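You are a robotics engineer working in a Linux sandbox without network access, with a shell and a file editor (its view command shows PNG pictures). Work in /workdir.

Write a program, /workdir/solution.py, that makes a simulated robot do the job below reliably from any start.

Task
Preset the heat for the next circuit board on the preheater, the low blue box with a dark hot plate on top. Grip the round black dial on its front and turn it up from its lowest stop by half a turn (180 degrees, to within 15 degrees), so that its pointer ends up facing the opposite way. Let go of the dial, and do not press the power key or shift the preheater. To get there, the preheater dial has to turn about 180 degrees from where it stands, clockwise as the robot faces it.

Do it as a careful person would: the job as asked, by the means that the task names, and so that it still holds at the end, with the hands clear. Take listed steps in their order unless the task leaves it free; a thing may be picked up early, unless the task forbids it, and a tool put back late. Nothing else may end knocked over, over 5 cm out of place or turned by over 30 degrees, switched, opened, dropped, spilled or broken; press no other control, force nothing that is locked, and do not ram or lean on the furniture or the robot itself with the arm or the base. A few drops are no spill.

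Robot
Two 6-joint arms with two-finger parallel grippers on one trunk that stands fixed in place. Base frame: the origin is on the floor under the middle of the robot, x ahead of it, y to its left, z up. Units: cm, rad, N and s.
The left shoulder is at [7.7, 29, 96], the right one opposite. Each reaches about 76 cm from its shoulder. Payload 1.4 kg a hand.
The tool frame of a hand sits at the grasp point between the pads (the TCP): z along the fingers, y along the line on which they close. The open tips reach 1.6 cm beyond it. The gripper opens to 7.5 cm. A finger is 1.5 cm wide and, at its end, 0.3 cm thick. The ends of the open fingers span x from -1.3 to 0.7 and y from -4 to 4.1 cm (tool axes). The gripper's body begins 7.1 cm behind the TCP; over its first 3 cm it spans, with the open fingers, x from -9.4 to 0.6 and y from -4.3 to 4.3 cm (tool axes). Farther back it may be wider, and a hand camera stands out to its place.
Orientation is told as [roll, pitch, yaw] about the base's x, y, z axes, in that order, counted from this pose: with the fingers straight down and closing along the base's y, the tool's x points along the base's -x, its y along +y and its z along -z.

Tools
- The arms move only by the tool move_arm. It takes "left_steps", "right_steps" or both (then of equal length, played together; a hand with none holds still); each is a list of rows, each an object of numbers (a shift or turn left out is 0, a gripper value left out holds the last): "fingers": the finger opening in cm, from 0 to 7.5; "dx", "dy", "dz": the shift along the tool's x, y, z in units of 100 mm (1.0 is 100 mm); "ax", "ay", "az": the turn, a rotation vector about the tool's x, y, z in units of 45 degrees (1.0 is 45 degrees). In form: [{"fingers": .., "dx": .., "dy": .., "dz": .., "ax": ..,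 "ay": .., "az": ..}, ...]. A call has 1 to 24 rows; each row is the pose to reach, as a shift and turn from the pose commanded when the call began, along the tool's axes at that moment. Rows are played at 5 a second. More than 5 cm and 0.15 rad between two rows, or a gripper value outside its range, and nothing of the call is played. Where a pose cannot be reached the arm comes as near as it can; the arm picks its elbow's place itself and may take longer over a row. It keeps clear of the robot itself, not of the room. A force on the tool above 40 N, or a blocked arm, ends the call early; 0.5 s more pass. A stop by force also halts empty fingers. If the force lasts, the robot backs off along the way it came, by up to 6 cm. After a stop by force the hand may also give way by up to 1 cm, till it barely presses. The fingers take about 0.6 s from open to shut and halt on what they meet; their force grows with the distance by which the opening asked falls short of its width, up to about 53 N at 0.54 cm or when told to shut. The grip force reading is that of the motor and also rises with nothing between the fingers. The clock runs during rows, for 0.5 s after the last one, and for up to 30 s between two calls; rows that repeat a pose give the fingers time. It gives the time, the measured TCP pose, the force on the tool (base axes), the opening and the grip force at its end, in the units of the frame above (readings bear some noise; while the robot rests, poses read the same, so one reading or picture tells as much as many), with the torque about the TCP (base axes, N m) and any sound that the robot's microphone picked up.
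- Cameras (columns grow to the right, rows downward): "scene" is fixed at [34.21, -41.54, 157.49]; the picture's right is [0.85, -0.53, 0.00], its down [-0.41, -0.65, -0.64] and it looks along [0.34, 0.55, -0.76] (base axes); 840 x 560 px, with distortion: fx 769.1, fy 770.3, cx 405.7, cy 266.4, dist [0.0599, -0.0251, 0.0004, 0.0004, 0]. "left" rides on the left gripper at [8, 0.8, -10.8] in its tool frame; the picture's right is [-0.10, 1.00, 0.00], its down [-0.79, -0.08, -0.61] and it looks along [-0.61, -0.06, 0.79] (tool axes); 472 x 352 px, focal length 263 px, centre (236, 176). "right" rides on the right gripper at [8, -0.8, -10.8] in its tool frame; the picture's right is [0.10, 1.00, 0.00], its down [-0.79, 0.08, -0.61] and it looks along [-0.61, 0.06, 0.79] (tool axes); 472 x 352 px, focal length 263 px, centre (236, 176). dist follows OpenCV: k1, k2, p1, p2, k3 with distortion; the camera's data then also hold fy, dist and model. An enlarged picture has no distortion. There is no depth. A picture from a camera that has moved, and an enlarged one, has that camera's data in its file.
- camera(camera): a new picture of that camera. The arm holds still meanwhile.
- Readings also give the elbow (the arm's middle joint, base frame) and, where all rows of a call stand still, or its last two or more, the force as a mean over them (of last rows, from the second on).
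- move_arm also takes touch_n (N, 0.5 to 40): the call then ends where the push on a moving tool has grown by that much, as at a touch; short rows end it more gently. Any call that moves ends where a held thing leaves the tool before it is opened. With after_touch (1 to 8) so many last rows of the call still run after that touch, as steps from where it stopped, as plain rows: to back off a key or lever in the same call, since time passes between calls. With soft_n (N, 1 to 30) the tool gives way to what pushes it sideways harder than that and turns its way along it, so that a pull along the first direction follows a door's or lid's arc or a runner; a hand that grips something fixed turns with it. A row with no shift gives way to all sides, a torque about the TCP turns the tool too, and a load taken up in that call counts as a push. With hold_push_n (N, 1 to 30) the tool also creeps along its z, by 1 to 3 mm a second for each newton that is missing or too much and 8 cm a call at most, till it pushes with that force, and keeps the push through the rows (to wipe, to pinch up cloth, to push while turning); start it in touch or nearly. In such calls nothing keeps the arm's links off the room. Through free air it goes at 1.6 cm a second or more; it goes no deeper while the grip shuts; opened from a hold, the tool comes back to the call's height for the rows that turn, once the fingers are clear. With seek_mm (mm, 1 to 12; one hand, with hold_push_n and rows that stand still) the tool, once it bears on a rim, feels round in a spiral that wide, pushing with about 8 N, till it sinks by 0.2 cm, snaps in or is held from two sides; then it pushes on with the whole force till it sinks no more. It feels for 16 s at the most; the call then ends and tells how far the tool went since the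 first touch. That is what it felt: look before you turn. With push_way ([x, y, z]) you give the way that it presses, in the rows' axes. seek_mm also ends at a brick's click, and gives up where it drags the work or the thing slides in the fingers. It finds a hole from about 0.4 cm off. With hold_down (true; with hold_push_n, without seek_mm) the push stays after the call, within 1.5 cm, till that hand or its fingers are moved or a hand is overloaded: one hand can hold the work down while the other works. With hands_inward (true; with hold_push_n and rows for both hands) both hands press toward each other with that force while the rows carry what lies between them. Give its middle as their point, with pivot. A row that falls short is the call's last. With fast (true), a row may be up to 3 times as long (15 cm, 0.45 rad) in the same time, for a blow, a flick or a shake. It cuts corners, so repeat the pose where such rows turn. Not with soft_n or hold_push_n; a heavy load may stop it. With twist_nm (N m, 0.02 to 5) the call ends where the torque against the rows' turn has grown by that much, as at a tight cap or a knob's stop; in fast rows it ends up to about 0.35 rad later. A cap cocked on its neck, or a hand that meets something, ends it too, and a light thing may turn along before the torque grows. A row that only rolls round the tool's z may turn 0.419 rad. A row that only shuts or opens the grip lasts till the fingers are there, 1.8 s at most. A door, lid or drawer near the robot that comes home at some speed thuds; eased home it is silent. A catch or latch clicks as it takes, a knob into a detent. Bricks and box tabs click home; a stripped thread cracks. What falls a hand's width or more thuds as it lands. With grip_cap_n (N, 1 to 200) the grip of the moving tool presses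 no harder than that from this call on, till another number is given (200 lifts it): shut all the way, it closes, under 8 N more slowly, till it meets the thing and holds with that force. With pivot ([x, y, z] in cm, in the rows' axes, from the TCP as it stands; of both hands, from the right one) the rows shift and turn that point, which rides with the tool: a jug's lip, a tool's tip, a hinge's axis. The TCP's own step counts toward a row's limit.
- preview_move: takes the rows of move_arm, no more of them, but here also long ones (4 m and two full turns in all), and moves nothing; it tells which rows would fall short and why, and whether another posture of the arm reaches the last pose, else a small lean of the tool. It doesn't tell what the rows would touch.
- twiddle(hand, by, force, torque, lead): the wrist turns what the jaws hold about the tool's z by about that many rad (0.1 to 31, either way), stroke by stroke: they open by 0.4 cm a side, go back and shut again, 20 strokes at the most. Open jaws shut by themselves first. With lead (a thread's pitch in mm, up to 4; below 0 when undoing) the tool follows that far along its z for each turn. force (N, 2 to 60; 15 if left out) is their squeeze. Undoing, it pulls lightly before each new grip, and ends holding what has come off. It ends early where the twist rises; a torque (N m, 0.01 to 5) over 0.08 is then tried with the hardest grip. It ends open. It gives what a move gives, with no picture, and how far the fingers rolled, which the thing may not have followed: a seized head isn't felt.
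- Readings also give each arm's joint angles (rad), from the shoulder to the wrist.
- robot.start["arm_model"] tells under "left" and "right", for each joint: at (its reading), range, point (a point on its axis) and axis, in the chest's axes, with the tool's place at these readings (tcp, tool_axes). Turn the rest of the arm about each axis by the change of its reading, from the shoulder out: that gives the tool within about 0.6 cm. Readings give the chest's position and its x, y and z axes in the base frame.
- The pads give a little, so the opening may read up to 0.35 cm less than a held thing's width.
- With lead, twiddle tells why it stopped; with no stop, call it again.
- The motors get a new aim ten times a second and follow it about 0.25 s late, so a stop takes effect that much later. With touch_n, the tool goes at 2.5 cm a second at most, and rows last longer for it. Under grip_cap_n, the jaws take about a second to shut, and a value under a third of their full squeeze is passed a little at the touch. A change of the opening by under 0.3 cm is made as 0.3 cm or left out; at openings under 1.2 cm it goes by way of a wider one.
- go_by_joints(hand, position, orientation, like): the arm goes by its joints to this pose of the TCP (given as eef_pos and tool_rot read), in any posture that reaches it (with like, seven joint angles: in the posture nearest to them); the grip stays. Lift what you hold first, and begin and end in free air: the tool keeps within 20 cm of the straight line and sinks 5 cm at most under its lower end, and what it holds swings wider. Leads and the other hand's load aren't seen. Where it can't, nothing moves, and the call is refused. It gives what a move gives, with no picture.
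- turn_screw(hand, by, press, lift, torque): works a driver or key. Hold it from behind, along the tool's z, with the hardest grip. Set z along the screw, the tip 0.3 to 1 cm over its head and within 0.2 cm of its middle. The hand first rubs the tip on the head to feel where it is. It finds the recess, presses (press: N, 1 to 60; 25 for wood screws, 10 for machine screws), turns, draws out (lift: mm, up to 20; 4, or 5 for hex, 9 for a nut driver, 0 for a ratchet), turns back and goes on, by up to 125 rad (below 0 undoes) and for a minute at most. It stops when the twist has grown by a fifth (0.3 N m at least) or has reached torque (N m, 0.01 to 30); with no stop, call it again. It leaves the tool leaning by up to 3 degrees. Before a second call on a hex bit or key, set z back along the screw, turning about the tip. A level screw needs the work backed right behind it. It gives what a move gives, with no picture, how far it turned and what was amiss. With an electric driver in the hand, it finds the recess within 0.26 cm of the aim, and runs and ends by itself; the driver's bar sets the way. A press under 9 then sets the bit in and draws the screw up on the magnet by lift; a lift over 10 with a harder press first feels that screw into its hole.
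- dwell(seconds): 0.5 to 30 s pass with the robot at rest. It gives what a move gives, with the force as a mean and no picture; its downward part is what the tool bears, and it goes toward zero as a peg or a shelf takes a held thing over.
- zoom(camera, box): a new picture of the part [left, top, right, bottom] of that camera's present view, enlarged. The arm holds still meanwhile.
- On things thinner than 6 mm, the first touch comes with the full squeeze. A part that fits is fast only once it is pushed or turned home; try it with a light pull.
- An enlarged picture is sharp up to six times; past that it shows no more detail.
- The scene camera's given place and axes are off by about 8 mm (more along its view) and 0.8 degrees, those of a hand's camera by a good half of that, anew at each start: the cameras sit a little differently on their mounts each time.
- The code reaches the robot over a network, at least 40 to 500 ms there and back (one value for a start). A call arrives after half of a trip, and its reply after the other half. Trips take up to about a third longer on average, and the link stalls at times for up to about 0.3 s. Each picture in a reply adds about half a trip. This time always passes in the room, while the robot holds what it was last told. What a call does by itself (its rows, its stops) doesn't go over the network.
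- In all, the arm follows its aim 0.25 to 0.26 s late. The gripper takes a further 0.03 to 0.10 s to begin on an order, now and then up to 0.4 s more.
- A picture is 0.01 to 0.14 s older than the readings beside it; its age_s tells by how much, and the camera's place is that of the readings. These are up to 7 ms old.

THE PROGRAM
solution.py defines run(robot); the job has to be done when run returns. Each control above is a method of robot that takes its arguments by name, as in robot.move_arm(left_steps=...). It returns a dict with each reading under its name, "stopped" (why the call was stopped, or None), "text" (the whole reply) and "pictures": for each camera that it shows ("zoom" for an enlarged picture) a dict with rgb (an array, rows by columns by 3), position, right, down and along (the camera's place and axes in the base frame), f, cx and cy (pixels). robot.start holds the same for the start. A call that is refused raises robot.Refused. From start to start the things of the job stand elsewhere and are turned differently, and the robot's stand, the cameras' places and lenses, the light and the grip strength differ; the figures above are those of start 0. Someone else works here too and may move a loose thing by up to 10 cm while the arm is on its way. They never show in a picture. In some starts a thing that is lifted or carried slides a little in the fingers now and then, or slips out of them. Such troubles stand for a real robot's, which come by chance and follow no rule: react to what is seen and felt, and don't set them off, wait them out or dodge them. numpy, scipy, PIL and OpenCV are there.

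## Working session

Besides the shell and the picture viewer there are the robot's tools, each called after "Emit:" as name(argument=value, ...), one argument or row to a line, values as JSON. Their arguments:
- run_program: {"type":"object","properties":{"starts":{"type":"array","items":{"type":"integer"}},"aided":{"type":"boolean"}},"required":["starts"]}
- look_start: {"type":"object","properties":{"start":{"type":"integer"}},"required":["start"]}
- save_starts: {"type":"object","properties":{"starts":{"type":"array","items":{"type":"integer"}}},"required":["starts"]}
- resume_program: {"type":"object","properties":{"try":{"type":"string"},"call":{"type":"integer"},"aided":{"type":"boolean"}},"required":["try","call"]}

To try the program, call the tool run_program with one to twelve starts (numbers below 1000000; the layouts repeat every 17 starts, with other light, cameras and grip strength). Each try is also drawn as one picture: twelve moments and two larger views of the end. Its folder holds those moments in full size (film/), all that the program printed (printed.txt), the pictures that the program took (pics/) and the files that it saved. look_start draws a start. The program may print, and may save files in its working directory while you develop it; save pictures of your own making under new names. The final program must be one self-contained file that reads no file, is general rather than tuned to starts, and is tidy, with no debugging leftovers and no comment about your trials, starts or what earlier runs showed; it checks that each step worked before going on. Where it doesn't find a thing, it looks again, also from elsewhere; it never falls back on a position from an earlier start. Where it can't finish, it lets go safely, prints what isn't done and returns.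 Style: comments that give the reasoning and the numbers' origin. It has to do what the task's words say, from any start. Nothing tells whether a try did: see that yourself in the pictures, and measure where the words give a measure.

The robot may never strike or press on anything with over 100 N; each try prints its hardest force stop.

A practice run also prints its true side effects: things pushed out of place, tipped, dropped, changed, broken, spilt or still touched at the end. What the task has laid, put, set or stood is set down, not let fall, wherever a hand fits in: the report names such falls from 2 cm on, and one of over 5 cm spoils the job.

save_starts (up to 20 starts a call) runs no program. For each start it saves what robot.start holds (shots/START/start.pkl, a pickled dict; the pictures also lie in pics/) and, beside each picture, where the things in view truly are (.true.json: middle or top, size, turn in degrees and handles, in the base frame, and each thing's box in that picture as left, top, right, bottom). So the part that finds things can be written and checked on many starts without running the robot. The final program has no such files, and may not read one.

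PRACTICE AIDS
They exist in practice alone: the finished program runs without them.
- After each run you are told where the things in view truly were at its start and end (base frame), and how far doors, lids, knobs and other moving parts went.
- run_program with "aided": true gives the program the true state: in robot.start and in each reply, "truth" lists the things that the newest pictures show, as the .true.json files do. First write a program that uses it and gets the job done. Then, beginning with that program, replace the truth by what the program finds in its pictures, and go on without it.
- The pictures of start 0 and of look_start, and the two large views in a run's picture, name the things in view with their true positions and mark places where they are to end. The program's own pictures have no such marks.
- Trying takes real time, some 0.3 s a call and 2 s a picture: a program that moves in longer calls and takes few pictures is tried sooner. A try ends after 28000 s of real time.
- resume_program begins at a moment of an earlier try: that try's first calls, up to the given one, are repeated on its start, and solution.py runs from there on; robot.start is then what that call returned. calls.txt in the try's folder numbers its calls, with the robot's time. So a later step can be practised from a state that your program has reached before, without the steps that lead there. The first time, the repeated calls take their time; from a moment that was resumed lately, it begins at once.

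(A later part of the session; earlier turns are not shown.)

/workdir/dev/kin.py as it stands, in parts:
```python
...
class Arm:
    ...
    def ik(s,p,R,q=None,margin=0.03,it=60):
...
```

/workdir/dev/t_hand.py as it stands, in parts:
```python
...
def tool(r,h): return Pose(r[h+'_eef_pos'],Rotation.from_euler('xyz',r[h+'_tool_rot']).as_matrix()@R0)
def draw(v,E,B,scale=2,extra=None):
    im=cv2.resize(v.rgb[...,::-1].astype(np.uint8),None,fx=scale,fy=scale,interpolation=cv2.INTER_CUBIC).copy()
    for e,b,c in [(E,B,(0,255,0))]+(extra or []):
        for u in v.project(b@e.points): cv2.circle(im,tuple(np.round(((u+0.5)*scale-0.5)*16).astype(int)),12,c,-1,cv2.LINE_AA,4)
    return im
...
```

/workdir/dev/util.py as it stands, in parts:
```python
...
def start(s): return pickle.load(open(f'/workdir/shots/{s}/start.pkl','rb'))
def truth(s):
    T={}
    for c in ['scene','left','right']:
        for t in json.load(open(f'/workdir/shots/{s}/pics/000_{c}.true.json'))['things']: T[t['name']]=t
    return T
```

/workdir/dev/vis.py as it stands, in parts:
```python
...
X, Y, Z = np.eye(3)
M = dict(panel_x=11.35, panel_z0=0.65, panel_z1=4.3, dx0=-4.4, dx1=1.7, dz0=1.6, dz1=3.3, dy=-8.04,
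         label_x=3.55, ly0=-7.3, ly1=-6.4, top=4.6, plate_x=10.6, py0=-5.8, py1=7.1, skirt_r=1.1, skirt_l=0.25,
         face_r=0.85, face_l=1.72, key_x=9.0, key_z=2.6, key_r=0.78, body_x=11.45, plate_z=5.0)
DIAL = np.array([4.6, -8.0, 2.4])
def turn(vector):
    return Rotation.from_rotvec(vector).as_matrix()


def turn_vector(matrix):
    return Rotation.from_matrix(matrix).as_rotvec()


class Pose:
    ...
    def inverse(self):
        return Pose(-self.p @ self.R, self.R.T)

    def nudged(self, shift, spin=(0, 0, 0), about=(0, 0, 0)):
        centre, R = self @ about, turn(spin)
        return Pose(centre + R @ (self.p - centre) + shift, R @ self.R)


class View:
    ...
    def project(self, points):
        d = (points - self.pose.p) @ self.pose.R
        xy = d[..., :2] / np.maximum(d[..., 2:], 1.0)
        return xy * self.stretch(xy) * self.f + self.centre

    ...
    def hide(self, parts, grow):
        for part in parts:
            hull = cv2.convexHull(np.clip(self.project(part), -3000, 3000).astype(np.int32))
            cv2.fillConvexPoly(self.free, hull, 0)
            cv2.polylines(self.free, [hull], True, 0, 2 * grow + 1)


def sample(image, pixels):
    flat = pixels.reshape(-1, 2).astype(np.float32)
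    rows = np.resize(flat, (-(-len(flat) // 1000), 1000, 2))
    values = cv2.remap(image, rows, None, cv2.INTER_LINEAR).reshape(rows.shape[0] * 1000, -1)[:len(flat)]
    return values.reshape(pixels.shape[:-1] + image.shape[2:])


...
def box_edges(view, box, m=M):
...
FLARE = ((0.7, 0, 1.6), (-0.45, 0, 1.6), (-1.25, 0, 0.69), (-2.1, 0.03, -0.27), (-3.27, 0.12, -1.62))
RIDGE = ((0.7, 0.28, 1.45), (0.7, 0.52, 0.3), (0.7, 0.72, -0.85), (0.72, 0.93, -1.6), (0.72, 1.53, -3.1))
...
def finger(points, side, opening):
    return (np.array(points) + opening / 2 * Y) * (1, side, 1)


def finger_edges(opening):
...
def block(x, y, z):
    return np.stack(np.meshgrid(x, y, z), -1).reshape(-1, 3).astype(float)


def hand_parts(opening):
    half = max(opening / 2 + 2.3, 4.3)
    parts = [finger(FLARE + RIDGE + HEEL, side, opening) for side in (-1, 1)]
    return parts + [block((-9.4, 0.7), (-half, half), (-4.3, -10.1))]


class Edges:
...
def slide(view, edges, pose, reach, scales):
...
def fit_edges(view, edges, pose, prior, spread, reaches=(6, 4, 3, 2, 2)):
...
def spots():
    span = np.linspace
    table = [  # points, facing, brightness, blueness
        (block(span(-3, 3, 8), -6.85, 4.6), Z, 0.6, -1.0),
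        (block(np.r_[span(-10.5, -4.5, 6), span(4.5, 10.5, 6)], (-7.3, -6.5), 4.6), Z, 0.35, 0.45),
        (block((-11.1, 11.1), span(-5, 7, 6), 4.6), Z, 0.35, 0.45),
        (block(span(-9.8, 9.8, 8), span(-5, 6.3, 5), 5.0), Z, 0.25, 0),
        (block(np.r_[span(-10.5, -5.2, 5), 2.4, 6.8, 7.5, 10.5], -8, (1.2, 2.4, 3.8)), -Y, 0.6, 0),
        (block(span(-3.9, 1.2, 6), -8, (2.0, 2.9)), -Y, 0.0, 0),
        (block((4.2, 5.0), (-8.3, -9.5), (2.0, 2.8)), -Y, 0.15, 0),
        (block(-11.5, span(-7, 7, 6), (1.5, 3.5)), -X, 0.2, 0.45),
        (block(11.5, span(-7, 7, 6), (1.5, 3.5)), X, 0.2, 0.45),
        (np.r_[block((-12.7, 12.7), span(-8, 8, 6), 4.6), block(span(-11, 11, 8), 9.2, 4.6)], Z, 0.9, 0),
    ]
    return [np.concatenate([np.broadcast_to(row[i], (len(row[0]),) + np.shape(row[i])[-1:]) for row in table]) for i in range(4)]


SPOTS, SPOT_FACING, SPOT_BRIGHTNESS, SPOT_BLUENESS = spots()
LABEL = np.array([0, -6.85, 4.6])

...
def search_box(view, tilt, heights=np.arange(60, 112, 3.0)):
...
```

```bash
cd /workdir/dev; python - <<'EOF'
import re
s=open('vis.py').read()
a=s.index('M = dict(');b=s.index('DIAL = ')
s=s[:a]+'''M = dict(panel_x=11.27, panel_z0=0.84, panel_z1=4.25, dx0=-4.255, dx1=1.67, dz0=1.72, dz1=3.34, dy=-8.04,
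         label_x=3.515, ly0=-7.46, ly1=-6.46, top=4.6, plate_x=10.54, py0=-5.85, py1=6.99, skirt_r=1.15, skirt_l=0.15,
         face_r=0.863, face_l=1.63, key_x=9.0, key_z=2.655, key_r=0.747, body_x=11.45, plate_z=5.0)
'''+s[b:]
s=s.replace('LABEL = np.array([0, -6.85, 4.6])','LABEL = np.array([0, -6.96, 4.6])').replace('block(span(-3, 3, 8), -6.85, 4.6)','block(span(-3, 3, 8), -6.96, 4.6)')
open('vis.py','w').write(s)
EOF
cat > t_fing.py <<'EOF'
from vis import *
from t_hand import tool,draw
import pickle
np.set_printoptions(precision=2,suppress=True,linewidth=220)
ims=[]
def calib(p,r,h):
    v=View(p);H=tool(r,h);w=r[h+'_gripper_width'];k=p['f']/263
    E=Edges(finger_edges(w))
    H1=slide(v,E,H,15*k,(0.95,0.975,1,1.025,1.05))
    H2,c=fit_edges(v,E,H1,H,(0.6,0.012),(6,4,3,2,2))
    return v,E,H,H2,c
for s in (3,20):
    LL=pickle.load(open(f'../runs/009_start{s}/log.pkl','rb'))
    for h,L in LL.items():
        for tag,p,r,t in L:
            if tag[1:]=='0': continue
            v,E,H,H2,c=calib(p,r,h);D=H.inverse()@H2
            print(s,h,tag,r[h+'_gripper_width'],D.p,np.degrees(turn_vector(D.R)),c)
            if s==3 and h=='left' and tag in('w7.5','z7.5','w2.5','z2.5'): ims.append(draw(v,E,H2))
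for s in (13,4,33):
    for tag,p,r,t in pickle.load(open(f'../runs/006_start{s}/log.pkl','rb'))[:10]:
        if tag=='nearz':continue
        v,E,H,H2,c=calib(p,r,'left');D=H.inverse()@H2
        print(s,tag,r['left_gripper_width'],D.p,np.degrees(turn_vector(D.R)),c)
cv2.imwrite('/tmp/o.png',np.vstack([np.hstack(ims[:2]),np.hstack(ims[2:])]))
EOF
python t_fing.py
```

```text
3 left w7.5 7.49 [ 0.31 -0.5  -0.58] [ 0.13 -0.24 -0.15] {'finger -1': (40, 40), 'finger 1': (40, 40), 'tip -1': (4, 4), 'tip 1': (4, 4)}
3 left z7.5 7.49 [ 0.3  -0.5  -0.55] [ 0.01  0.26 -0.18] {'finger -1': (34, 34), 'finger 1': (34, 39), 'tip -1': (3, 4), 'tip 1': (2, 4)}
3 left w5 4.99 [ 0.32 -0.52 -0.62] [ 0.05 -0.22 -0.09] {'finger -1': (40, 40), 'finger 1': (40, 40), 'tip -1': (4, 4), 'tip 1': (4, 4)}
3 left z5 4.99 [ 0.31 -0.51 -0.57] [ 0.15 -0.23 -0.06] {'finger -1': (36, 40), 'finger 1': (34, 40), 'tip -1': (2, 4), 'tip 1': (2, 4)}
3 left w2.5 2.5 [ 0.33 -0.48 -0.65] [ 0.06 -0.23 -0.12] {'finger -1': (40, 40), 'finger 1': (37, 40), 'tip -1': (4, 4), 'tip 1': (4, 4)}
3 left z2.5 2.5 [ 0.31 -0.48 -0.58] [ 0.14 -0.32 -0.13] {'finger -1': (35, 40), 'finger 1': (35, 40), 'tip -1': (2, 4), 'tip 1': (2, 4)}
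3 right w7.5 7.49 [-0.35  0.03 -0.03] [ 0.17 -0.25 -0.39] {'finger -1': (39, 40), 'finger 1': (40, 40), 'tip -1': (4, 4), 'tip 1': (4, 4)}
3 right z7.5 7.49 [-0.36  0.03 -0.01] [ 0.17  0.25 -0.42] {'finger -1': (34, 37), 'finger 1': (35, 39), 'tip -1': (2, 4), 'tip 1': (3, 4)}
3 right w5 4.99 [-0.36  0.03 -0.05] [ 0.21 -0.26 -0.36] {'finger -1': (38, 40), 'finger 1': (40, 40), 'tip -1': (4, 4), 'tip 1': (4, 4)}
3 right z5 4.99 [-0.37  0.03 -0.01] [ 0.17 -0.16 -0.41] {'finger -1': (35, 40), 'finger 1': (36, 40), 'tip -1': (2, 4), 'tip 1': (3, 4)}
3 right w2.5 2.5 [-0.36  0.01 -0.06] [ 0.08 -0.2  -0.31] {'finger -1': (39, 40), 'finger 1': (40, 40), 'tip -1': (4, 4), 'tip 1': (4, 4)}
3 right z2.5 2.5 [-0.38  0.01 -0.01] [ 0.02 -0.16 -0.49] {'finger -1': (35, 40), 'finger 1': (35, 40), 'tip -1': (3, 4), 'tip 1': (2, 4)}
20 left w7.5 7.51 [ 0.45 -0.21 -0.51] [ 0.21 -0.35  0.05] {'finger -1': (40, 40), 'finger 1': (40, 40), 'tip -1': (4, 4), 'tip 1': (4, 4)}
20 left z7.5 7.51 [ 0.45 -0.21 -0.49] [0.12 0.19 0.04] {'finger -1': (36, 36), 'finger 1': (34, 37), 'tip -1': (2, 4), 'tip 1': (2, 4)}
20 left w5 5.0 [ 0.46 -0.17 -0.52] [ 0.17 -0.23  0.04] {'finger -1': (40, 40), 'finger 1': (37, 40), 'tip -1': (4, 4), 'tip 1': (4, 4)}
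20 left z5 5.0 [ 0.45 -0.17 -0.49] [ 0.11 -0.29  0.06] {'finger -1': (34, 40), 'finger 1': (33, 40), 'tip -1': (3, 4), 'tip 1': (2, 4)}
20 left w2.5 2.52 [ 0.42 -0.18 -0.49] [ 0.15 -0.16  0.15] {'finger -1': (40, 40), 'finger 1': (37, 40), 'tip -1': (4, 4), 'tip 1': (4, 4)}
20 left z2.5 2.52 [ 0.41 -0.18 -0.42] [ 0.16 -0.24  0.1 ] {'finger -1': (36, 40), 'finger 1': (33, 40), 'tip -1': (2, 4), 'tip 1': (4, 4)}
20 right w7.5 7.51 [-0.46  0.07 -0.09] [ 0.06 -0.34  0.08] {'finger -1': (40, 40), 'finger 1': (40, 40), 'tip -1': (4, 4), 'tip 1': (4, 4)}
20 right z7.5 7.51 [-0.47  0.07 -0.06] [0.13 0.09 0.12] {'finger -1': (34, 38), 'finger 1': (35, 38), 'tip -1': (3, 4), 'tip 1': (3, 4)}
20 right w5 5.0 [-0.45  0.06 -0.15] [ 0.02 -0.22  0.09] {'finger -1': (39, 40), 'finger 1': (39, 40), 'tip -1': (4, 4), 'tip 1': (4, 4)}
20 right z5 5.0 [-0.46  0.05 -0.1 ] [ 0.   -0.12  0.02] {'finger -1': (33, 40), 'finger 1': (34, 40), 'tip -1': (2, 4), 'tip 1': (3, 4)}
20 right w2.5 2.52 [-0.48  0.04 -0.1 ] [ 0.08 -0.17  0.11] {'finger -1': (40, 40), 'finger 1': (40, 40), 'tip -1': (4, 4), 'tip 1': (4, 4)}
20 right z2.5 2.52 [-0.51  0.04 -0.03] [ 0.14 -0.    0.06] {'finger -1': (35, 40), 'finger 1': (35, 40), 'tip -1': (2, 4), 'tip 1': (4, 4)}
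13 high 7.5 [-0.21  0.26  0.27] [ 0.36 -0.15 -0.02] {'finger -1': (39, 40), 'finger 1': (12, 40), 'tip -1': (4, 4), 'tip 1': (0, 4)}
13 mid 7.5 [-0.26  0.27  0.03] [ 0.2  -0.18  0.05] {'finger -1': (26, 40), 'finger 1': (22, 40), 'tip -1': (4, 4), 'tip 1': (0, 4)}
13 midz 7.5 [-0.24  0.28  0.04] [0.18 0.21 0.18] {'finger -1': (26, 39), 'finger 1': (18, 37), 'tip -1': (2, 4), 'tip 1': (2, 4)}
13 tips75 7.5 [-0.26  0.27  0.01] [0.22 0.54 0.02] {'finger -1': (30, 35), 'finger 1': (18, 29), 'tip -1': (2, 4), 'tip 1': (2, 4)}
13 tips3 2.97 [-0.26  0.26  0.04] [ 0.06 -0.34 -0.08] {'finger -1': (29, 40), 'finger 1': (28, 40), 'tip -1': (3, 4), 'tip 1': (3, 4)}
13 near 7.5 [ 0.02  0.43 -0.49] [ 0.14 -0.02 -0.01] {'finger -1': (35, 40), 'finger 1': (3, 40), 'tip -1': (4, 4), 'tip 1': (3, 4)}
13 nearz2 7.5 [-0.33  0.25  0.1 ] [ 0.09  0.07 -0.07] {'finger -1': (30, 40), 'finger 1': (12, 37), 'tip -1': (4, 4), 'tip 1': (1, 4)}
13 phi15 4.0 [-0.22  0.27 -0.04] [ 0.21 -0.19  0.2 ] {'finger -1': (34, 40), 'finger 1': (12, 40), 'tip -1': (4, 4), 'tip 1': (3, 4)}
13 phi30 4.0 [-0.29  0.25  0.1 ] [ 0.26 -0.01 -0.14] {'finger -1': (26, 40), 'finger 1': (17, 40), 'tip -1': (4, 4), 'tip 1': (2, 4)}
4 high 7.51 [-0.31 -0.11  0.12] [ 0.2  -0.39  0.12] {'finger -1': (40, 40), 'finger 1': (37, 40), 'tip -1': (4, 4), 'tip 1': (4, 4)}
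4 mid 7.51 [-0.34 -0.11  0.15] [ 0.15 -0.22 -0.15] {'finger -1': (38, 40), 'finger 1': (33, 40), 'tip -1': (4, 4), 'tip 1': (4, 4)}
4 midz 7.51 [-0.35 -0.11  0.18] [ 0.04  0.15 -0.06] {'finger -1': (34, 38), 'finger 1': (28, 38), 'tip -1': (3, 4), 'tip 1': (4, 4)}
4 tips75 7.51 [-0.31 -0.16  0.19] [0.23 0.45 0.04] {'finger -1': (32, 33), 'finger 1': (23, 34), 'tip -1': (2, 4), 'tip 1': (2, 4)}
4 tips3 3.0 [-0.37 -0.12  0.21] [-0.25 -0.17 -0.19] {'finger -1': (30, 40), 'finger 1': (21, 40), 'tip -1': (0, 4), 'tip 1': (2, 4)}
4 near 7.51 [-0.33 -0.12  0.2 ] [ 0.16 -0.29  0.04] {'finger -1': (36, 40), 'finger 1': (18, 40), 'tip -1': (4, 4), 'tip 1': (4, 4)}
4 nearz2 7.51 [-0.34 -0.12  0.24] [ 0.29 -0.28  0.14] {'finger -1': (33, 38), 'finger 1': (16, 38), 'tip -1': (3, 4), 'tip 1': (3, 4)}
4 phi15 4.0 [-0.27 -0.11  0.13] [ 0.09 -0.34  0.05] {'finger -1': (28, 40), 'finger 1': (22, 40), 'tip -1': (4, 4), 'tip 1': (4, 4)}
4 phi30 4.0 [-0.3  -0.11  0.11] [-0.11 -0.19 -0.11] {'finger -1': (27, 40), 'finger 1': (19, 40), 'tip -1': (4, 4), 'tip 1': (0, 4)}
33 high 7.51 [-0.38 -0.08 -0.04] [ 0.08 -0.11  0.24] {'finger -1': (37, 40), 'finger 1': (16, 40), 'tip -1': (4, 4), 'tip 1': (0, 4)}
33 mid 7.51 [-0.92 -0.33  0.76] [-0.22 -0.17  0.12] {'finger -1': (24, 40), 'finger 1': (12, 40), 'tip -1': (0, 4), 'tip 1': (4, 4)}
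33 midz 7.51 [-0.17  0.13 -0.53] [-0.23  0.03  0.38] {'finger -1': (25, 38), 'finger 1': (11, 36), 'tip -1': (1, 4), 'tip 1': (4, 4)}
33 tips75 7.51 [-0.46 -0.09  0.19] [0.48 0.39 0.18] {'finger -1': (25, 33), 'finger 1': (11, 34), 'tip -1': (2, 4), 'tip 1': (4, 4)}
33 tips3 2.96 [-0.43 -0.04 -0.04] [ 0.13 -0.03  0.32] {'finger -1': (32, 40), 'finger 1': (22, 40), 'tip -1': (2, 4), 'tip 1': (2, 4)}
33 near 7.51 [-0.51 -0.22  0.23] [ 0.51 -0.14  0.04] {'finger -1': (29, 40), 'finger 1': (13, 40), 'tip -1': (4, 4), 'tip 1': (0, 4)}
33 nearz2 7.51 [-0.54 -0.23  0.3 ] [0.78 0.1  0.23] {'finger -1': (32, 39), 'finger 1': (11, 39), 'tip -1': (3, 4), 'tip 1': (0, 4)}
33 phi15 4.01 [-0.39 -0.05 -0.  ] [-0.11  0.17  0.25] {'finger -1': (32, 40), 'finger 1': (23, 40), 'tip -1': (0, 4), 'tip 1': (4, 4)}
33 phi30 4.01 [-0.41 -0.06  0.02] [-0.1  -0.21  0.17] {'finger -1': (35, 40), 'finger 1': (34, 40), 'tip -1': (0, 4), 'tip 1': (4, 4)}
```

View /tmp/o.png

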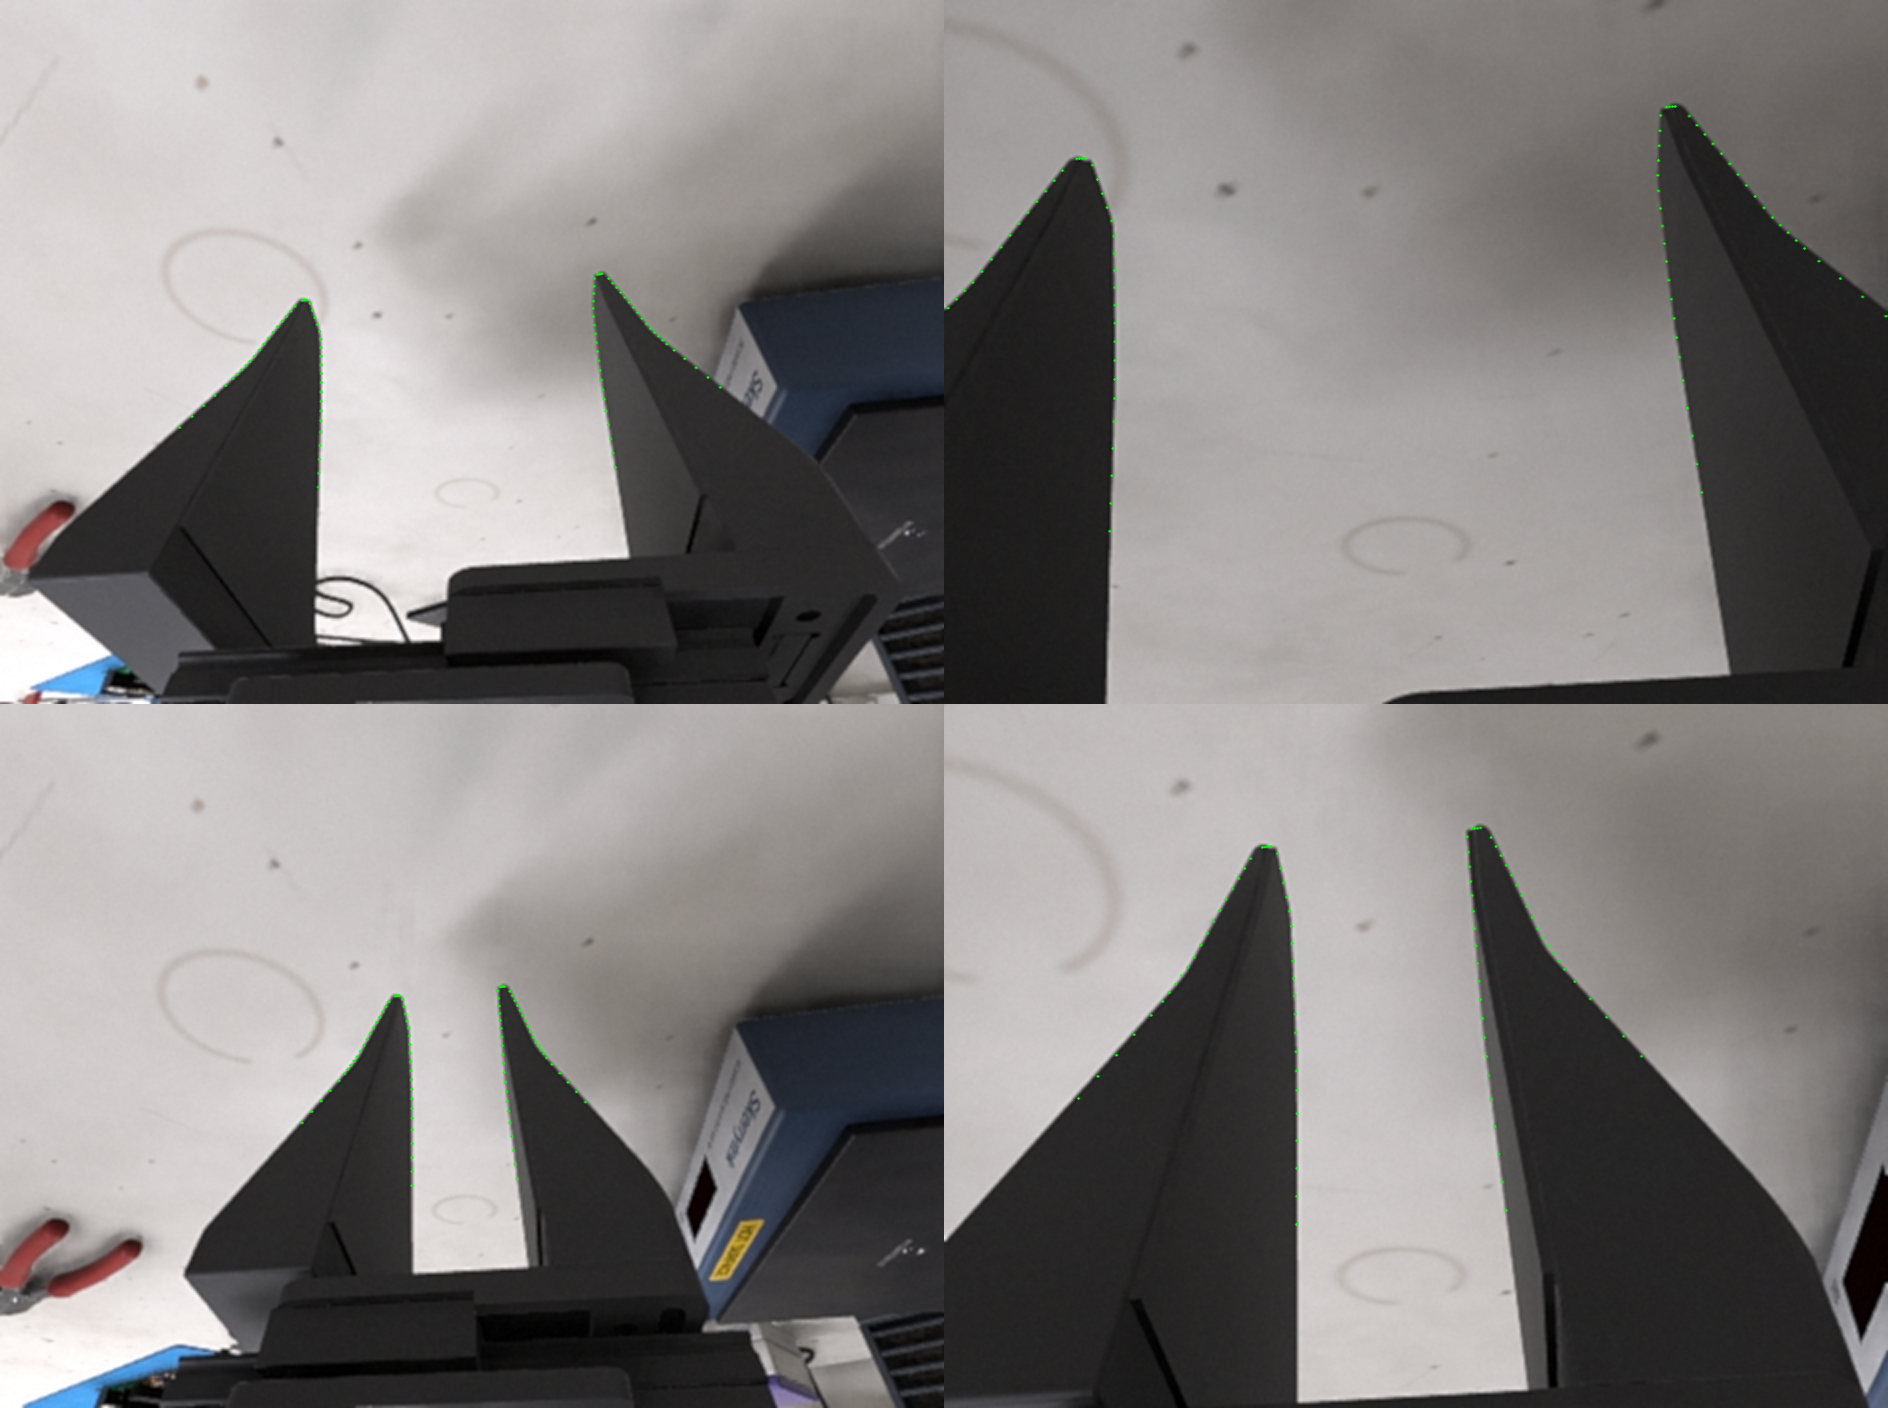

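```bash
cd /workdir/dev; cat > plan0.py <<'EOF'
from vis import *
from util import start,truth
from kin import Arm
import itertools
np.set_printoptions(precision=2,suppress=True,linewidth=220)
def grip(al,ph,out=1.95,up=0.8):
    al,ph=np.radians([al,ph]);r=np.cos(ph)*Z+np.sin(ph)*X
    z=np.cos(al)*Y-np.sin(al)*r;x=-(np.sin(al)*Y+np.cos(al)*r)
    return Pose(DIAL-out*Y+up*r,np.array([x,np.cross(z,x),z]).T)
def chain(p,n=6):
    p=np.array(p,float);return np.concatenate([np.linspace(a,b,n) for a,b in zip(p,p[1:])])
def parts(w,side):
    fl=FLARE+((-4.7,0.2,-2.6),(-6.2,0.2,-3.2),(-9.4,0,-4),(-9.4,2.1,-4.3),(-6.2,1.6,-3.2),(-3.27,0.93,-1.62),(-0.45,0.3,1.6))
    f=np.concatenate([finger(chain(o),s,w) for s in(-1,1) for o in (fl,((0.7,0.3,1.6),)+RIDGE+((0.7,2.1,-4.3),))])
    body=block(np.linspace(-9.4,0.6,11),(-4.3,0,4.3),(-7.1,-10.1))
    cam=np.array([(x,0.8*side+y,z) for x,z in((8.3,-13.7),(10.15,-12),(8.9,-9.9),(7.1,-11.7)) for y in(-1.25,1.25)])
    return dict(f=f,body=body,cam=cam)
def clear(G,P):
    p=G@P;d=np.abs(p-(0,0,2.3))-(11.5,8,2.3)
    d2=np.abs(p-(0,0.57,2.5))-(10.54,6.42,2.5)
    sd=lambda d:np.linalg.norm(np.maximum(d,0),axis=1)+np.minimum(d.max(1),0)
    return p[:,2].min(),np.minimum(sd(d),sd(d2)).min()
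if __name__=='__main__':
  P=parts(3.0,-1)
  for al in (38,41,44,47):
    for ph in (-60,-45,-30,0,30,45,60):
        print(al,ph,{k:np.round(clear(grip(al,ph),p),2).tolist() for k,p in P.items()})
  for s in range(17):
    st=start(s);b=truth(s)['board preheater'];T=Pose(np.array(b['centre'])-2.5*Z,turn(np.radians(b['yaw'])*Z))
    for h in('left','right'):
        A=Arm(st,h);line=f'{s:2d} {h:5s}'
        for al in (38,41,44,47):
            o=''
            for ph in range(-60,61,5):
                G=T@grip(al,ph);q,ok=A.ik(G.p,G.R)
                o+=str(min(9,int(q[2]*10))) if ok else '.'
            line+=f' a{al} '+o
        if s in(0,1,2,3,5,8,11,15) or h=='left':print(line)
  print(A.lim)
EOF
python plan0.py
```

```text
38 -60 {'f': [0.47, -0.12], 'body': [1.03, 1.8], 'cam': [1.95, 15.23]}
38 -45 {'f': [0.61, 0.41], 'body': [2.68, 3.9], 'cam': [2.0, 15.23]}
38 -30 {'f': [0.86, 0.41], 'body': [4.32, 5.69], 'cam': [2.07, 15.23]}
38 0 {'f': [1.66, 0.41], 'body': [7.1, 7.78], 'cam': [2.28, 15.23]}
38 30 {'f': [0.86, 0.41], 'body': [4.32, 5.87], 'cam': [1.27, 15.23]}
38 45 {'f': [0.61, 0.41], 'body': [2.68, 5.26], 'cam': [0.87, 15.23]}
38 60 {'f': [0.47, 0.41], 'body': [1.03, 5.02], 'cam': [0.57, 15.23]}
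41 -60 {'f': [0.45, -0.41], 'body': [1.18, 1.19], 'cam': [2.3, 15.26]}
41 -45 {'f': [0.58, 0.45], 'body': [2.9, 3.55], 'cam': [2.49, 15.26]}
41 -30 {'f': [0.83, 0.45], 'body': [4.58, 5.43], 'cam': [2.68, 15.26]}
41 0 {'f': [1.62, 0.45], 'body': [7.41, 7.65], 'cam': [2.98, 15.26]}
41 30 {'f': [0.83, 0.45], 'body': [4.58, 5.62], 'cam': [1.88, 15.26]}
41 45 {'f': [0.58, 0.45], 'body': [2.9, 4.97], 'cam': [1.36, 15.26]}
41 60 {'f': [0.45, 0.45], 'body': [1.18, 4.73], 'cam': [0.91, 15.26]}
44 -60 {'f': [0.43, -0.63], 'body': [1.33, 0.62], 'cam': [2.65, 15.25]}
44 -45 {'f': [0.55, 0.35], 'body': [3.11, 3.21], 'cam': [2.98, 15.25]}
44 -30 {'f': [0.79, 0.49], 'body': [4.84, 5.17], 'cam': [3.28, 15.25]}
44 0 {'f': [1.59, 0.49], 'body': [7.7, 7.53], 'cam': [3.67, 15.25]}
44 30 {'f': [0.79, 0.49], 'body': [4.84, 5.37], 'cam': [2.48, 15.25]}
44 45 {'f': [0.55, 0.35], 'body': [3.11, 4.69], 'cam': [1.85, 15.25]}
44 60 {'f': [0.43, 0.18], 'body': [1.33, 4.45], 'cam': [1.26, 15.25]}
47 -60 {'f': [0.42, -0.78], 'body': [1.47, 0.28], 'cam': [3.0, 15.12]}
47 -45 {'f': [0.53, 0.12], 'body': [3.31, 2.91], 'cam': [3.48, 15.14]}
47 -30 {'f': [0.77, 0.53], 'body': [5.09, 4.93], 'cam': [3.88, 15.19]}
47 0 {'f': [1.55, 0.53], 'body': [7.98, 7.41], 'cam': [4.37, 15.21]}
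47 30 {'f': [0.77, 0.53], 'body': [5.09, 5.13], 'cam': [3.08, 15.14]}
47 45 {'f': [0.53, 0.12], 'body': [3.31, 4.42], 'cam': [2.34, 15.12]}
47 60 {'f': [0.42, -0.13], 'body': [1.47, 4.15], 'cam': [1.61, 15.12]}
 0 left  a38 9999999999999986......... a41 9999999999999973......... a44 999999999999975.......... a47 99999999999986...........
 0 right a38 8899999999999999999999999 a41 6777788999999999999999999 a44 ..34567788999999999999999 a47 ......3567889999999999999
 1 left  a38 99999999999999999998764.. a41 999999999999999998763.... a44 9999999999999999865...... a47 999999999999999863.......
 1 right a38 ....467899999999999999999 a41 ......5789999999999999999 a44 .......468999999999999999 a47 ........36899999999999999
 2 left  a38 ......................... a41 ......................... a44 ......................... a47 .........................
 2 right a38 ...................579999 a41 ...................479999 a44 ...................278999 a47 ....................68999
 3 left  a38 999986................... a41 999997................... a44 999997................... a47 9999973..................
 3 right a38 9999999998764............ a41 999999998763............. a44 99999998762.............. a47 999999875................
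 4 left  a38 9999999999999999999999999 a41 9999999999999999999999999 a44 9999999999999999999999999 a47 8999999999999999999999999
 5 left  a38 ......9999999999999999999 a41 ......9999999999999999999 a44 .......999999999999999999 a47 .......999999999999999999
 5 right a38 ......................... a41 ......................... a44 ......................... a47 .........................
 6 left  a38 9999999999999999999999999 a41 9999999999999999999999999 a44 9999999999999999999999999 a47 9999999999999999999999999
 7 left  a38 999999999999999999998764. a41 9999999999999999998764... a44 99999999999999999875..... a47 9999999999999999863......
 8 left  a38 .......479999999999999999 a41 ........69999999999999999 a44 ........58999999999999999 a47 .........7999999999999999
 8 right a38 ......................... a41 ......................... a44 ......................... a47 .........................
 9 left  a38 9999999999999999999999999 a41 9999999999999999999999999 a44 9999999999999999999999988 a47 9999999999999999999988765
10 left  a38 9999999999999999999999999 a41 9999999999999999999999999 a44 9999999999999999999999999 a47 9999999999999999999999999
11 left  a38 .............699999999999 a41 .............589999999999 a44 .............489999999999 a47 .............279999999999
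11 right a38 ......................... a41 ......................... a44 ......................... a47 .........................
12 left  a38 9999999999999999999999999 a41 9999999999999999999999999 a44 .999999999999999999999999 a47 ..99999999999999999999999
13 left  a38 9999999999999999999999999 a41 9999999999999999999999999 a44 9999999999999999999999999 a47 9999999999999999999999998
14 left  a38 9999999999999999999999999 a41 8999999999999999999999999 a44 6899999999999999999999999 a47 .589999999999999999999999
15 left  a38 999999999973............. a41 99999999996.............. a44 99999999985.............. a47 99999999973..............
15 right a38 9999999999999999999999999 a41 9999999999999999999999999 a44 9999999999999999999999999 a47 9999999999999999999999999
16 left  a38 9999999999999999999999999 a41 9999999999999999999999999 a44 9999999999999999999999999 a47 9999999999999999999999999
[[-2.58  3.02]
 [-1.54  2.06]
 [ 0.03  3.05]
 [-1.54  1.54]
 [ 0.03  3.11]
 [-2.06  2.06]]
```

```bash
cd /workdir/dev; cat > job1.py <<'EOF'


# ---------------------------------------------------------------- arm
DOWN = np.diag([-1.0, 1.0, -1.0])
JOINTS = [0, 1, 3, 4, 5, 6]
SLACK = np.array([4, 15, 10, 9, 6, 7]) * 1e-3
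np.set_printoptions(precision=2, suppress=True, linewidth=220)


class Trouble(Exception):
    pass


class Arm:
    def __init__(self, robot, hand):
        self.robot, self.hand, self.side = robot, hand, 1 if hand == "left" else -1
        model = robot.start["arm_model"][hand]
        chest = Pose(robot.start["chest position"], np.transpose(robot.start["chest axes"]))
        self.home, self.limits = np.array(model["at"])[JOINTS], np.array(model["range"])[JOINTS]
        self.points = chest @ np.array(model["point"])[JOINTS]
        axes = np.array(model["axis"])[JOINTS] @ chest.R.T
        self.axes = axes / np.linalg.norm(axes, axis=1, keepdims=True)
        self.tool = Pose(chest @ model["tcp"], turn(turn_vector(chest.R @ np.transpose(model["tool_axes"]))))
        self.mount = Pose(np.zeros(3), np.eye(3))
        self.backdrop, self.calibrated = None, False
        self.read(robot.start)
        self.aim = self.joints

    def read(self, reply):
        self.reply = reply
        self.joints = np.array(reply[self.hand + "_joint angles"])[JOINTS]
        self.opening = reply[self.hand + "_gripper_width"]
        self.reading = Pose(reply[self.hand + "_eef_pos"], Rotation.from_euler("xyz", reply[self.hand + "_tool_rot"]).as_matrix() @ DOWN)

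    @property
    def pose(self):
        return self.reading @ self.mount

    def forward(self, joints):
        link, points, axes = Pose(np.zeros(3), np.eye(3)), [], []
        for point, axis, R in zip(self.points, self.axes, turn(self.axes * (joints - self.home)[:, None])):
            points.append(link @ point)
            axes.append(link.R @ axis)
            link = link @ Pose(point - R @ point, R)
        tool = link @ self.tool
        return tool, np.vstack([np.cross(axes, tool.p - points).T, 20 * np.transpose(axes)])

    def solve(self, pose, joints, margin=0.03):
        pose = pose @ self.mount.inverse()
        low, high = self.limits[:, 0] + margin, self.limits[:, 1] - margin
        low[2] += 2 * margin
        for _ in range(40):
            tool, slope = self.forward(joints)
            miss = np.r_[pose.p - tool.p, 20 * turn_vector(pose.R @ tool.R.T)]
            if np.linalg.norm(miss) < 0.005:
                return joints
            step = slope.T @ np.linalg.solve(slope @ slope.T + 0.1 * np.eye(6), miss)
            joints = np.clip(joints + step / max(1, np.abs(step).max() / 0.35), low, high)
        return None

    def send(self, rows, **options):
        self.read(self.robot.move_arm(**{self.hand + "_steps": rows}, **options))
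        if self.reply["stopped"]:
            self.aim = self.joints
            raise Trouble(f"the {self.hand} arm was stopped: {self.reply['stopped']}")

    def set_fingers(self, opening, **options):
        self.send([{"fingers": opening}] * 2, **options)

    def follow(self, poses, holding=False, **options):
        aims, joints, lead = [], self.joints, self.aim - self.joints
        last = joints
        for pose in poses:
            joints = self.solve(pose, joints)
            if joints is None:
                raise Trouble(f"the way is beyond the {self.hand} arm's reach")
            moving = np.abs(joints - last) > 0.0015
            lead, last = np.where(moving, np.sign(joints - last) * SLACK, lead), np.where(moving, joints, last)
            aims.append(joints + lead)
        for first in range(0, len(aims), 22):
            origin = self.forward(self.aim)[0].inverse()
            steps = [origin @ self.forward(aim)[0] for aim in aims[first:first + 22]]
            rows = [dict(zip(("dx", "dy", "dz", "ax", "ay", "az"), np.r_[s.p / 10, turn_vector(s.R) / (np.pi / 4)].tolist())) for s in steps]
            self.aim = aims[first:first + 22][-1]
            self.send(rows + rows[-1:] * 2, **options)
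        if not holding:
            self.aim = self.joints + np.clip(self.aim - self.joints, -1.2 * SLACK, 1.2 * SLACK)
        miss = poses[-1].inverse() @ self.pose
        self.miss = self.pose.p - poses[-1].p
        if np.linalg.norm(miss.p) > 2.0 or np.linalg.norm(turn_vector(miss.R)) > 0.1:
            raise Trouble(f"the {self.hand} arm fell short")

    def move(self, goal, step=2.0, **options):
        start = self.pose
        shift, spin = goal.p - start.p, turn_vector(goal.R @ start.R.T)
        n = int(max(np.linalg.norm(shift) / step, np.linalg.norm(spin) / 0.07)) + 1
        self.follow([start.nudged(t * shift, t * spin) for t in np.arange(1, n + 1) / n], **options)

    def park(self):
        R = turn(-0.35 * Y) @ DOWN
        self.move(Pose((self.pose.p[0] + 2, self.pose.p[1], 103), R))
        self.move(Pose((30, 33 * self.side, 104), R))

    def look(self):
        picture = self.robot.camera(camera=self.hand)["pictures"][self.hand]
        view = View(picture)
        if not self.calibrated and self.opening > 7:
            self.backdrop = picture["rgb"] if self.backdrop is None else np.maximum(self.backdrop, picture["rgb"])
            bright, edges = View(dict(picture, rgb=self.backdrop)), Edges(finger_edges(self.opening))
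            rough = slide(bright, edges, self.reading, 15, (0.95, 0.975, 1, 1.025, 1.05))
            pose, found = fit_edges(bright, edges, rough, self.reading, (0.6, 0.012))
            share = sum(a for a, b in found.values()) / len(edges.points)
            print("  mount", (self.reading.inverse() @ pose).p, found)
            if share > 0.8:
                self.mount, self.calibrated = self.reading.inverse() @ pose, True
        view.hide([self.pose @ part for part in hand_parts(self.opening)], 3 if self.calibrated else 12)
        return view


# ---------------------------------------------------------------- job
OUT, UP, GAP = 1.95, 0.85, 3.2


def grip_pose(lean, roll, back=0.0, lift=0.0):
    lean, roll = np.radians([lean, roll])
    radial = np.cos(roll) * Z + np.sin(roll) * X
    z, x = np.cos(lean) * Y - np.sin(lean) * radial, -np.sin(lean) * Y - np.cos(lean) * radial
    return Pose(DIAL - (OUT + back) * Y + UP * radial + lift * Z, np.array([x, np.cross(z, x), z]).T)


def level(R):
    return turn(np.arctan2(R[1, 0], R[0, 0]) * Z)


def bearing_of(box, hand):
    return np.r_[hand.p + level(box.R) @ (DIAL - box.inverse() @ hand.p), turn_vector(box.R)]


def place(bearing, pose):
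    R = turn(bearing[3:])
    return Pose(bearing[:3] + level(R) @ (pose.p - DIAL), R @ pose.R)


def expected_box(bearing, hand):
    R = turn(bearing[3:])
    return Pose(hand.p - R @ (DIAL + (hand.p - bearing[:3]) @ level(R)), R)


def match_box(view, guess, reach):
    best = (0, None)
    for scales in ((0.98, 1, 1.02), (0.9, 0.93, 0.96), (1.04, 1.07, 1.1)):
        rough = slide(view, Edges(box_edges(view, guess)), guess, reach, scales)
        box, found = fit_edges(view, Edges(box_edges(view, rough)), rough, guess, (2, 0.04))
        good, seen = np.sum(list(found.values()), 0)
        best = max(best, (good / max(seen, 100), box), key=lambda b: b[0])
        if best[0] > 0.85:
            break
    return best


def read_pointer(view, box):
    angles = np.radians(np.arange(-180, 180, 2.0))
    spokes = np.outer(np.sin(angles), X) + np.outer(np.cos(angles), Z)
    points = DIAL - M["face_l"] * Y + spokes[:, None] * np.linspace(0.4, 0.72, 8)[:, None]
    light = sample(view.rgb.mean(2), view.project(box @ points)).mean(1)
    bar = np.maximum(light - (light.max() + np.median(light)) / 2, 0)
    mean = (bar * np.exp(1j * angles)).sum() / bar.sum()
    print("   pointer %.1f contrast %.2f conc %.3f" % (np.degrees(np.angle(mean)), light.max() / np.median(light), abs(mean)))
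    return np.degrees(np.angle(mean))


def plan(arms, bearing):
    best = (-np.inf, None)
    for arm in arms:
        for lean in (41, 38, 44):
            rolls, reachable, joints = np.arange(-50, 61, 5), [], arm.home
            for roll in rolls:
                found = arm.solve(place(bearing, grip_pose(lean, roll)), joints, 0.12)
                reachable.append(-1 if found is None else min(found[2], 1.0))
                joints = joints if found is None else found
            for i in range(len(rolls)):
                for j in range(i + 3, min(i + 11, len(rolls))):
                    elbow = min(reachable[i:j + 1])
                    score = rolls[j] - rolls[i] - 0.6 * max(-rolls[i], rolls[j]) + 15 * elbow - abs(lean - 41) + 0.05 * arm.side * bearing[1]
                    if elbow > 0 and score > best[0]:
                        best = (score, (arm, lean, rolls[i], rolls[j]))
    return best[1]


def run(robot):
    arms = [Arm(robot, hand) for hand in ("left", "right")]
    for arm in arms:
        arm.park()
    view = View(robot.camera(camera="scene")["pictures"]["scene"])
    score, box = search_box(view, 0.015)
    share, box = match_box(view, Pose(box.p, level(box.R)), 3)
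    bearing = np.r_[box @ DIAL, turn_vector(level(box.R))]
    arm, lean, low, high = plan(arms, bearing)
    print("scene %.2f %.2f" % (score, share), bearing, arm.hand, lean, low, high)
    arm.look()
    mid = (low + high) / 2

    def sight(bearing, tag, goal, reach=14):
        view = arm.look()
        share, box = match_box(view, expected_box(bearing, arm.pose), reach)
        if share < 0.6:
            score, box = search_box(view, 0.06)
            share, box = match_box(view, box, 6)
            print("  searched", score)
        bearing = bearing_of(box, arm.pose)
        rel = box.inverse() @ arm.pose
        print(tag, "t", arm.reply["t"], "share %.2f" % share, "dial", bearing[:3], "off", rel.p - goal.p, np.degrees(turn_vector(rel.R @ goal.R.T)), "miss", arm.miss, "F", arm.reply[arm.hand + "_wrist_force"], "w", arm.opening)
        if share < 0.6:
            raise Trouble("lost")
        return bearing, view, box, rel.p - goal.p

    for back, lift in ((10, 11), (8, 6), (5, 2.5)):
        goal = grip_pose(lean, mid, back, lift)
        arm.move(place(bearing, goal))
        bearing, view, box, _ = sight(bearing, "approach", goal, 30 if lift > 10 else 14)
    first = read_pointer(view, box)
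    arm, lean, low, high = plan([arm], bearing)
    print("plan", lean, low, high, arm.calibrated)
    arm.set_fingers(GAP)
    nodes = np.linspace(low, high, 3)
    table = np.tile(bearing, (3, 1))
    at = lambda roll: np.array([np.interp(roll, nodes, column) for column in table.T])
    for i in (2, 1, 0):
        goal = grip_pose(lean, nodes[i], 2.4, 0.6)
        arm.move(place(bearing, goal))
        bearing, view, box, _ = sight(bearing, "dry", goal)
        table[i] = bearing
        first = read_pointer(view, box)
    done = 0
    for stroke in range(14):
        end = min(high, low + 180 - done + 1)
        goal = grip_pose(lean, low)
        arm.move(place(at(low), goal), step=0.5)
        table[0], view, box, off = sight(table[0], "in", goal)
        arm.set_fingers(0, grip_cap_n=10)
        print("  grip", arm.opening, arm.reply[arm.hand + "_grasp_force"])
        arm.miss = arm.pose.p - place(at(low), goal).p
        sight(table[0], "held", goal)
        arm.follow([place(at(r), grip_pose(lean, r)) for r in np.linspace(low, end, int((end - low) / 3) + 2)[1:]], holding=True)
        print("  grip", arm.opening, arm.reply[arm.hand + "_grasp_force"])
        b, view, box, _ = sight(at(end), "turned", grip_pose(lean, end))
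        arm.set_fingers(GAP)
        goal = grip_pose(lean, end, 2.4, 0.6)
        arm.move(place(at(end), goal), step=0.8)
        b, view, box, _ = sight(at(end), "out", goal)
        table[1:] += np.outer((0.5, 1), b - at(end))
        done = (read_pointer(view, box) - first + 60) % 360 - 60
        print("DONE", done)
        if done > 176:
            break
        goal = grip_pose(lean, low, 2.4, 0.6)
        arm.move(place(at(low), goal))
        table[0], view, box, _ = sight(table[0], "back", goal)
    arm.move(place(at(end), grip_pose(lean, mid, 10, 11)))
EOF
cat vis.py job1.py > ../solution.py; cd ..; python -c "import solution"
```

```text
(no output)
```

Emit:
run_program(
  starts=[33],
)

```text
start 33: the program ran to its end; ended at 112 s after 62 calls; force stops 0; side effects: none; picture: runs/010_start33/film.png
truly, at the start (base frame, cm): preheater dial middle [52.5, 2.3, 87.4], turned to 0.0 degrees (shut 0.0, open 240.0); board preheater middle [62.0, 5.3, 87.5], turned -100.0 degrees; preheater power key middle [52.6, -2.2, 87.6], slid to -0.0 (shut 0.0, open 0.2); pliers middle [48.2, -30.1, 85.8], turned -90.0 degrees
truly, at the end (base frame, cm): preheater dial middle [52.5, 2.3, 87.4], turned to 183.6 degrees (shut 0.0, open 240.0); board preheater middle [62.0, 5.3, 87.5], turned -100.0 degrees; preheater power key middle [52.6, -2.2, 87.6], slid to -0.0 (shut 0.0, open 0.2); pliers middle [48.2, -30.1, 85.8], turned -90.0 degrees; preheater cord middle [76.1, 20.2, 87.5]
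truly, parts that move: preheater dial turns from 0 (shut) to 240 (open) degrees: 0 at the start, 0 to 183.6 on the way, 183.6 at the end; preheater power key slides from 0 (shut) to 2 (open) mm: -0 at the start, -0 to -0 on the way, -0 at the end
16
   pointer -71.0 contrast 3.38 conc 0.998
DONE 48.78622463360166
back t 54.0 share 0.95 dial [53.69  2.06 87.92] off [-0.24 -0.19 -0.22] [ 0.03  0.38 -0.18] miss [-0.11  0.21 -0.08] F [3.8, -2.4, -0.6] w 3.16
in t 57.0 share 0.94 dial [53.65  2.08 87.8 ] off [-0.03 -0.08 -0.21] [-0.2   0.26 -0.14] miss [-0.12  0.06 -0.33] F [-4.5, 2.3, -0.3] w 3.16
  grip 1.97 10.3
held t 60.0 share 0.93 dial [53.65  2.13 87.78] off [ 0.1  -0.09 -0.17] [-1.22  0.05 -0.09] miss [-0.1  -0.02 -0.2 ] F [-6.2, 1.9, 0.9] w 1.97
  grip 1.97 10.7
turned t 65.2 share 0.97 dial [53.49  1.76 87.63] off [-0.15 -0.1  -0.21] [-0.36 -0.23  0.27] miss [-0.12  0.16 -0.27] F [-3.1, 4.3, -0.1] w 1.97
out t 69.8 share 0.99 dial [53.53  1.77 87.64] off [-0.13  0.11  0.05] [-0.35 -0.32  0.07] miss [0.12 0.11 0.01] F [3.2, -2.8, -1.1] w 3.2
   pointer -23.9 contrast 3.52 conc 0.998
DONE 95.92667533201711
back t 74.2 share 0.96 dial [53.69  2.06 87.89] off [ 0.08 -0.16  0.06] [ 0.24  0.2  -0.34] miss [-0.14 -0.08  0.14] F [3.2, -2.3, -1.1] w 3.2
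in t 77.2 share 0.94 dial [53.64  2.09 87.83] off [-0.11  0.04  0.05] [0.21 0.28 0.17] miss [ 0.02  0.14 -0.  ] F [-4.0, 1.7, 0.7] w 3.2
  grip 1.97 10.7
held t 80.3 share 0.97 dial [53.67  2.1  87.83] off [-0.04  0.03  0.03] [-0.29  0.2  -0.13] miss [0.06 0.04 0.03] F [0.1, -0.1, 1.4] w 1.97
  grip 1.97 11.0
turned t 85.5 share 0.98 dial [53.5   1.76 87.6 ] off [-0.01  0.03  0.06] [ 0.25 -0.46  0.04] miss [ 0.   -0.    0.02] F [-2.8, 4.2, -0.5] w 1.97
out t 90.4 share 1.00 dial [53.5   1.78 87.68] off [-0.05  0.11  0.  ] [ 0.38 -0.23 -0.2 ] miss [0.09 0.05 0.04] F [3.4, -3.1, -0.8] w 3.2
   pointer 24.0 contrast 3.75 conc 0.998
DONE 143.83027926877574
back t 94.8 share 0.95 dial [53.69  2.06 87.9 ] off [-0.14 -0.15  0.11] [ 0.03  0.36 -0.07] miss [-0.08  0.11  0.17] F [3.0, -2.4, -1.5] w 3.2
in t 97.8 share 0.93 dial [53.67  2.07 87.83] off [ 0.03 -0.04  0.01] [-0.01 -0.22  0.18] miss [-0.07 -0.01 -0.06] F [-5.4, 2.1, 0.3] w 3.2
  grip 1.97 13.0
held t 100.4 share 0.97 dial [53.66  2.08 87.81] off [ 0.02 -0.05 -0.02] [-0.6   0.02 -0.04] miss [-0.07  0.01 -0.05] F [-1.4, 0.3, 0.8] w 1.97
  grip 1.97 13.5
turned t 104.7 share 0.97 dial [53.55  1.79 87.7 ] off [-0.05 -0.06 -0.07] [ 0.24 -1.01 -0.18] miss [-0.11 -0.07 -0.15] F [0.9, 0.1, -0.1] w 1.97
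out t 108.5 share 0.99 dial [53.55  1.77 87.78] off [-0.07 -0.14  0.17] [ 0.58 -0.67 -0.12] miss [-0.19 -0.04  0.17] F [3.7, -3.1, 0.0] w 3.16
   pointer 63.1 contrast 3.96 conc 0.998
DONE 182.88737926816464
```

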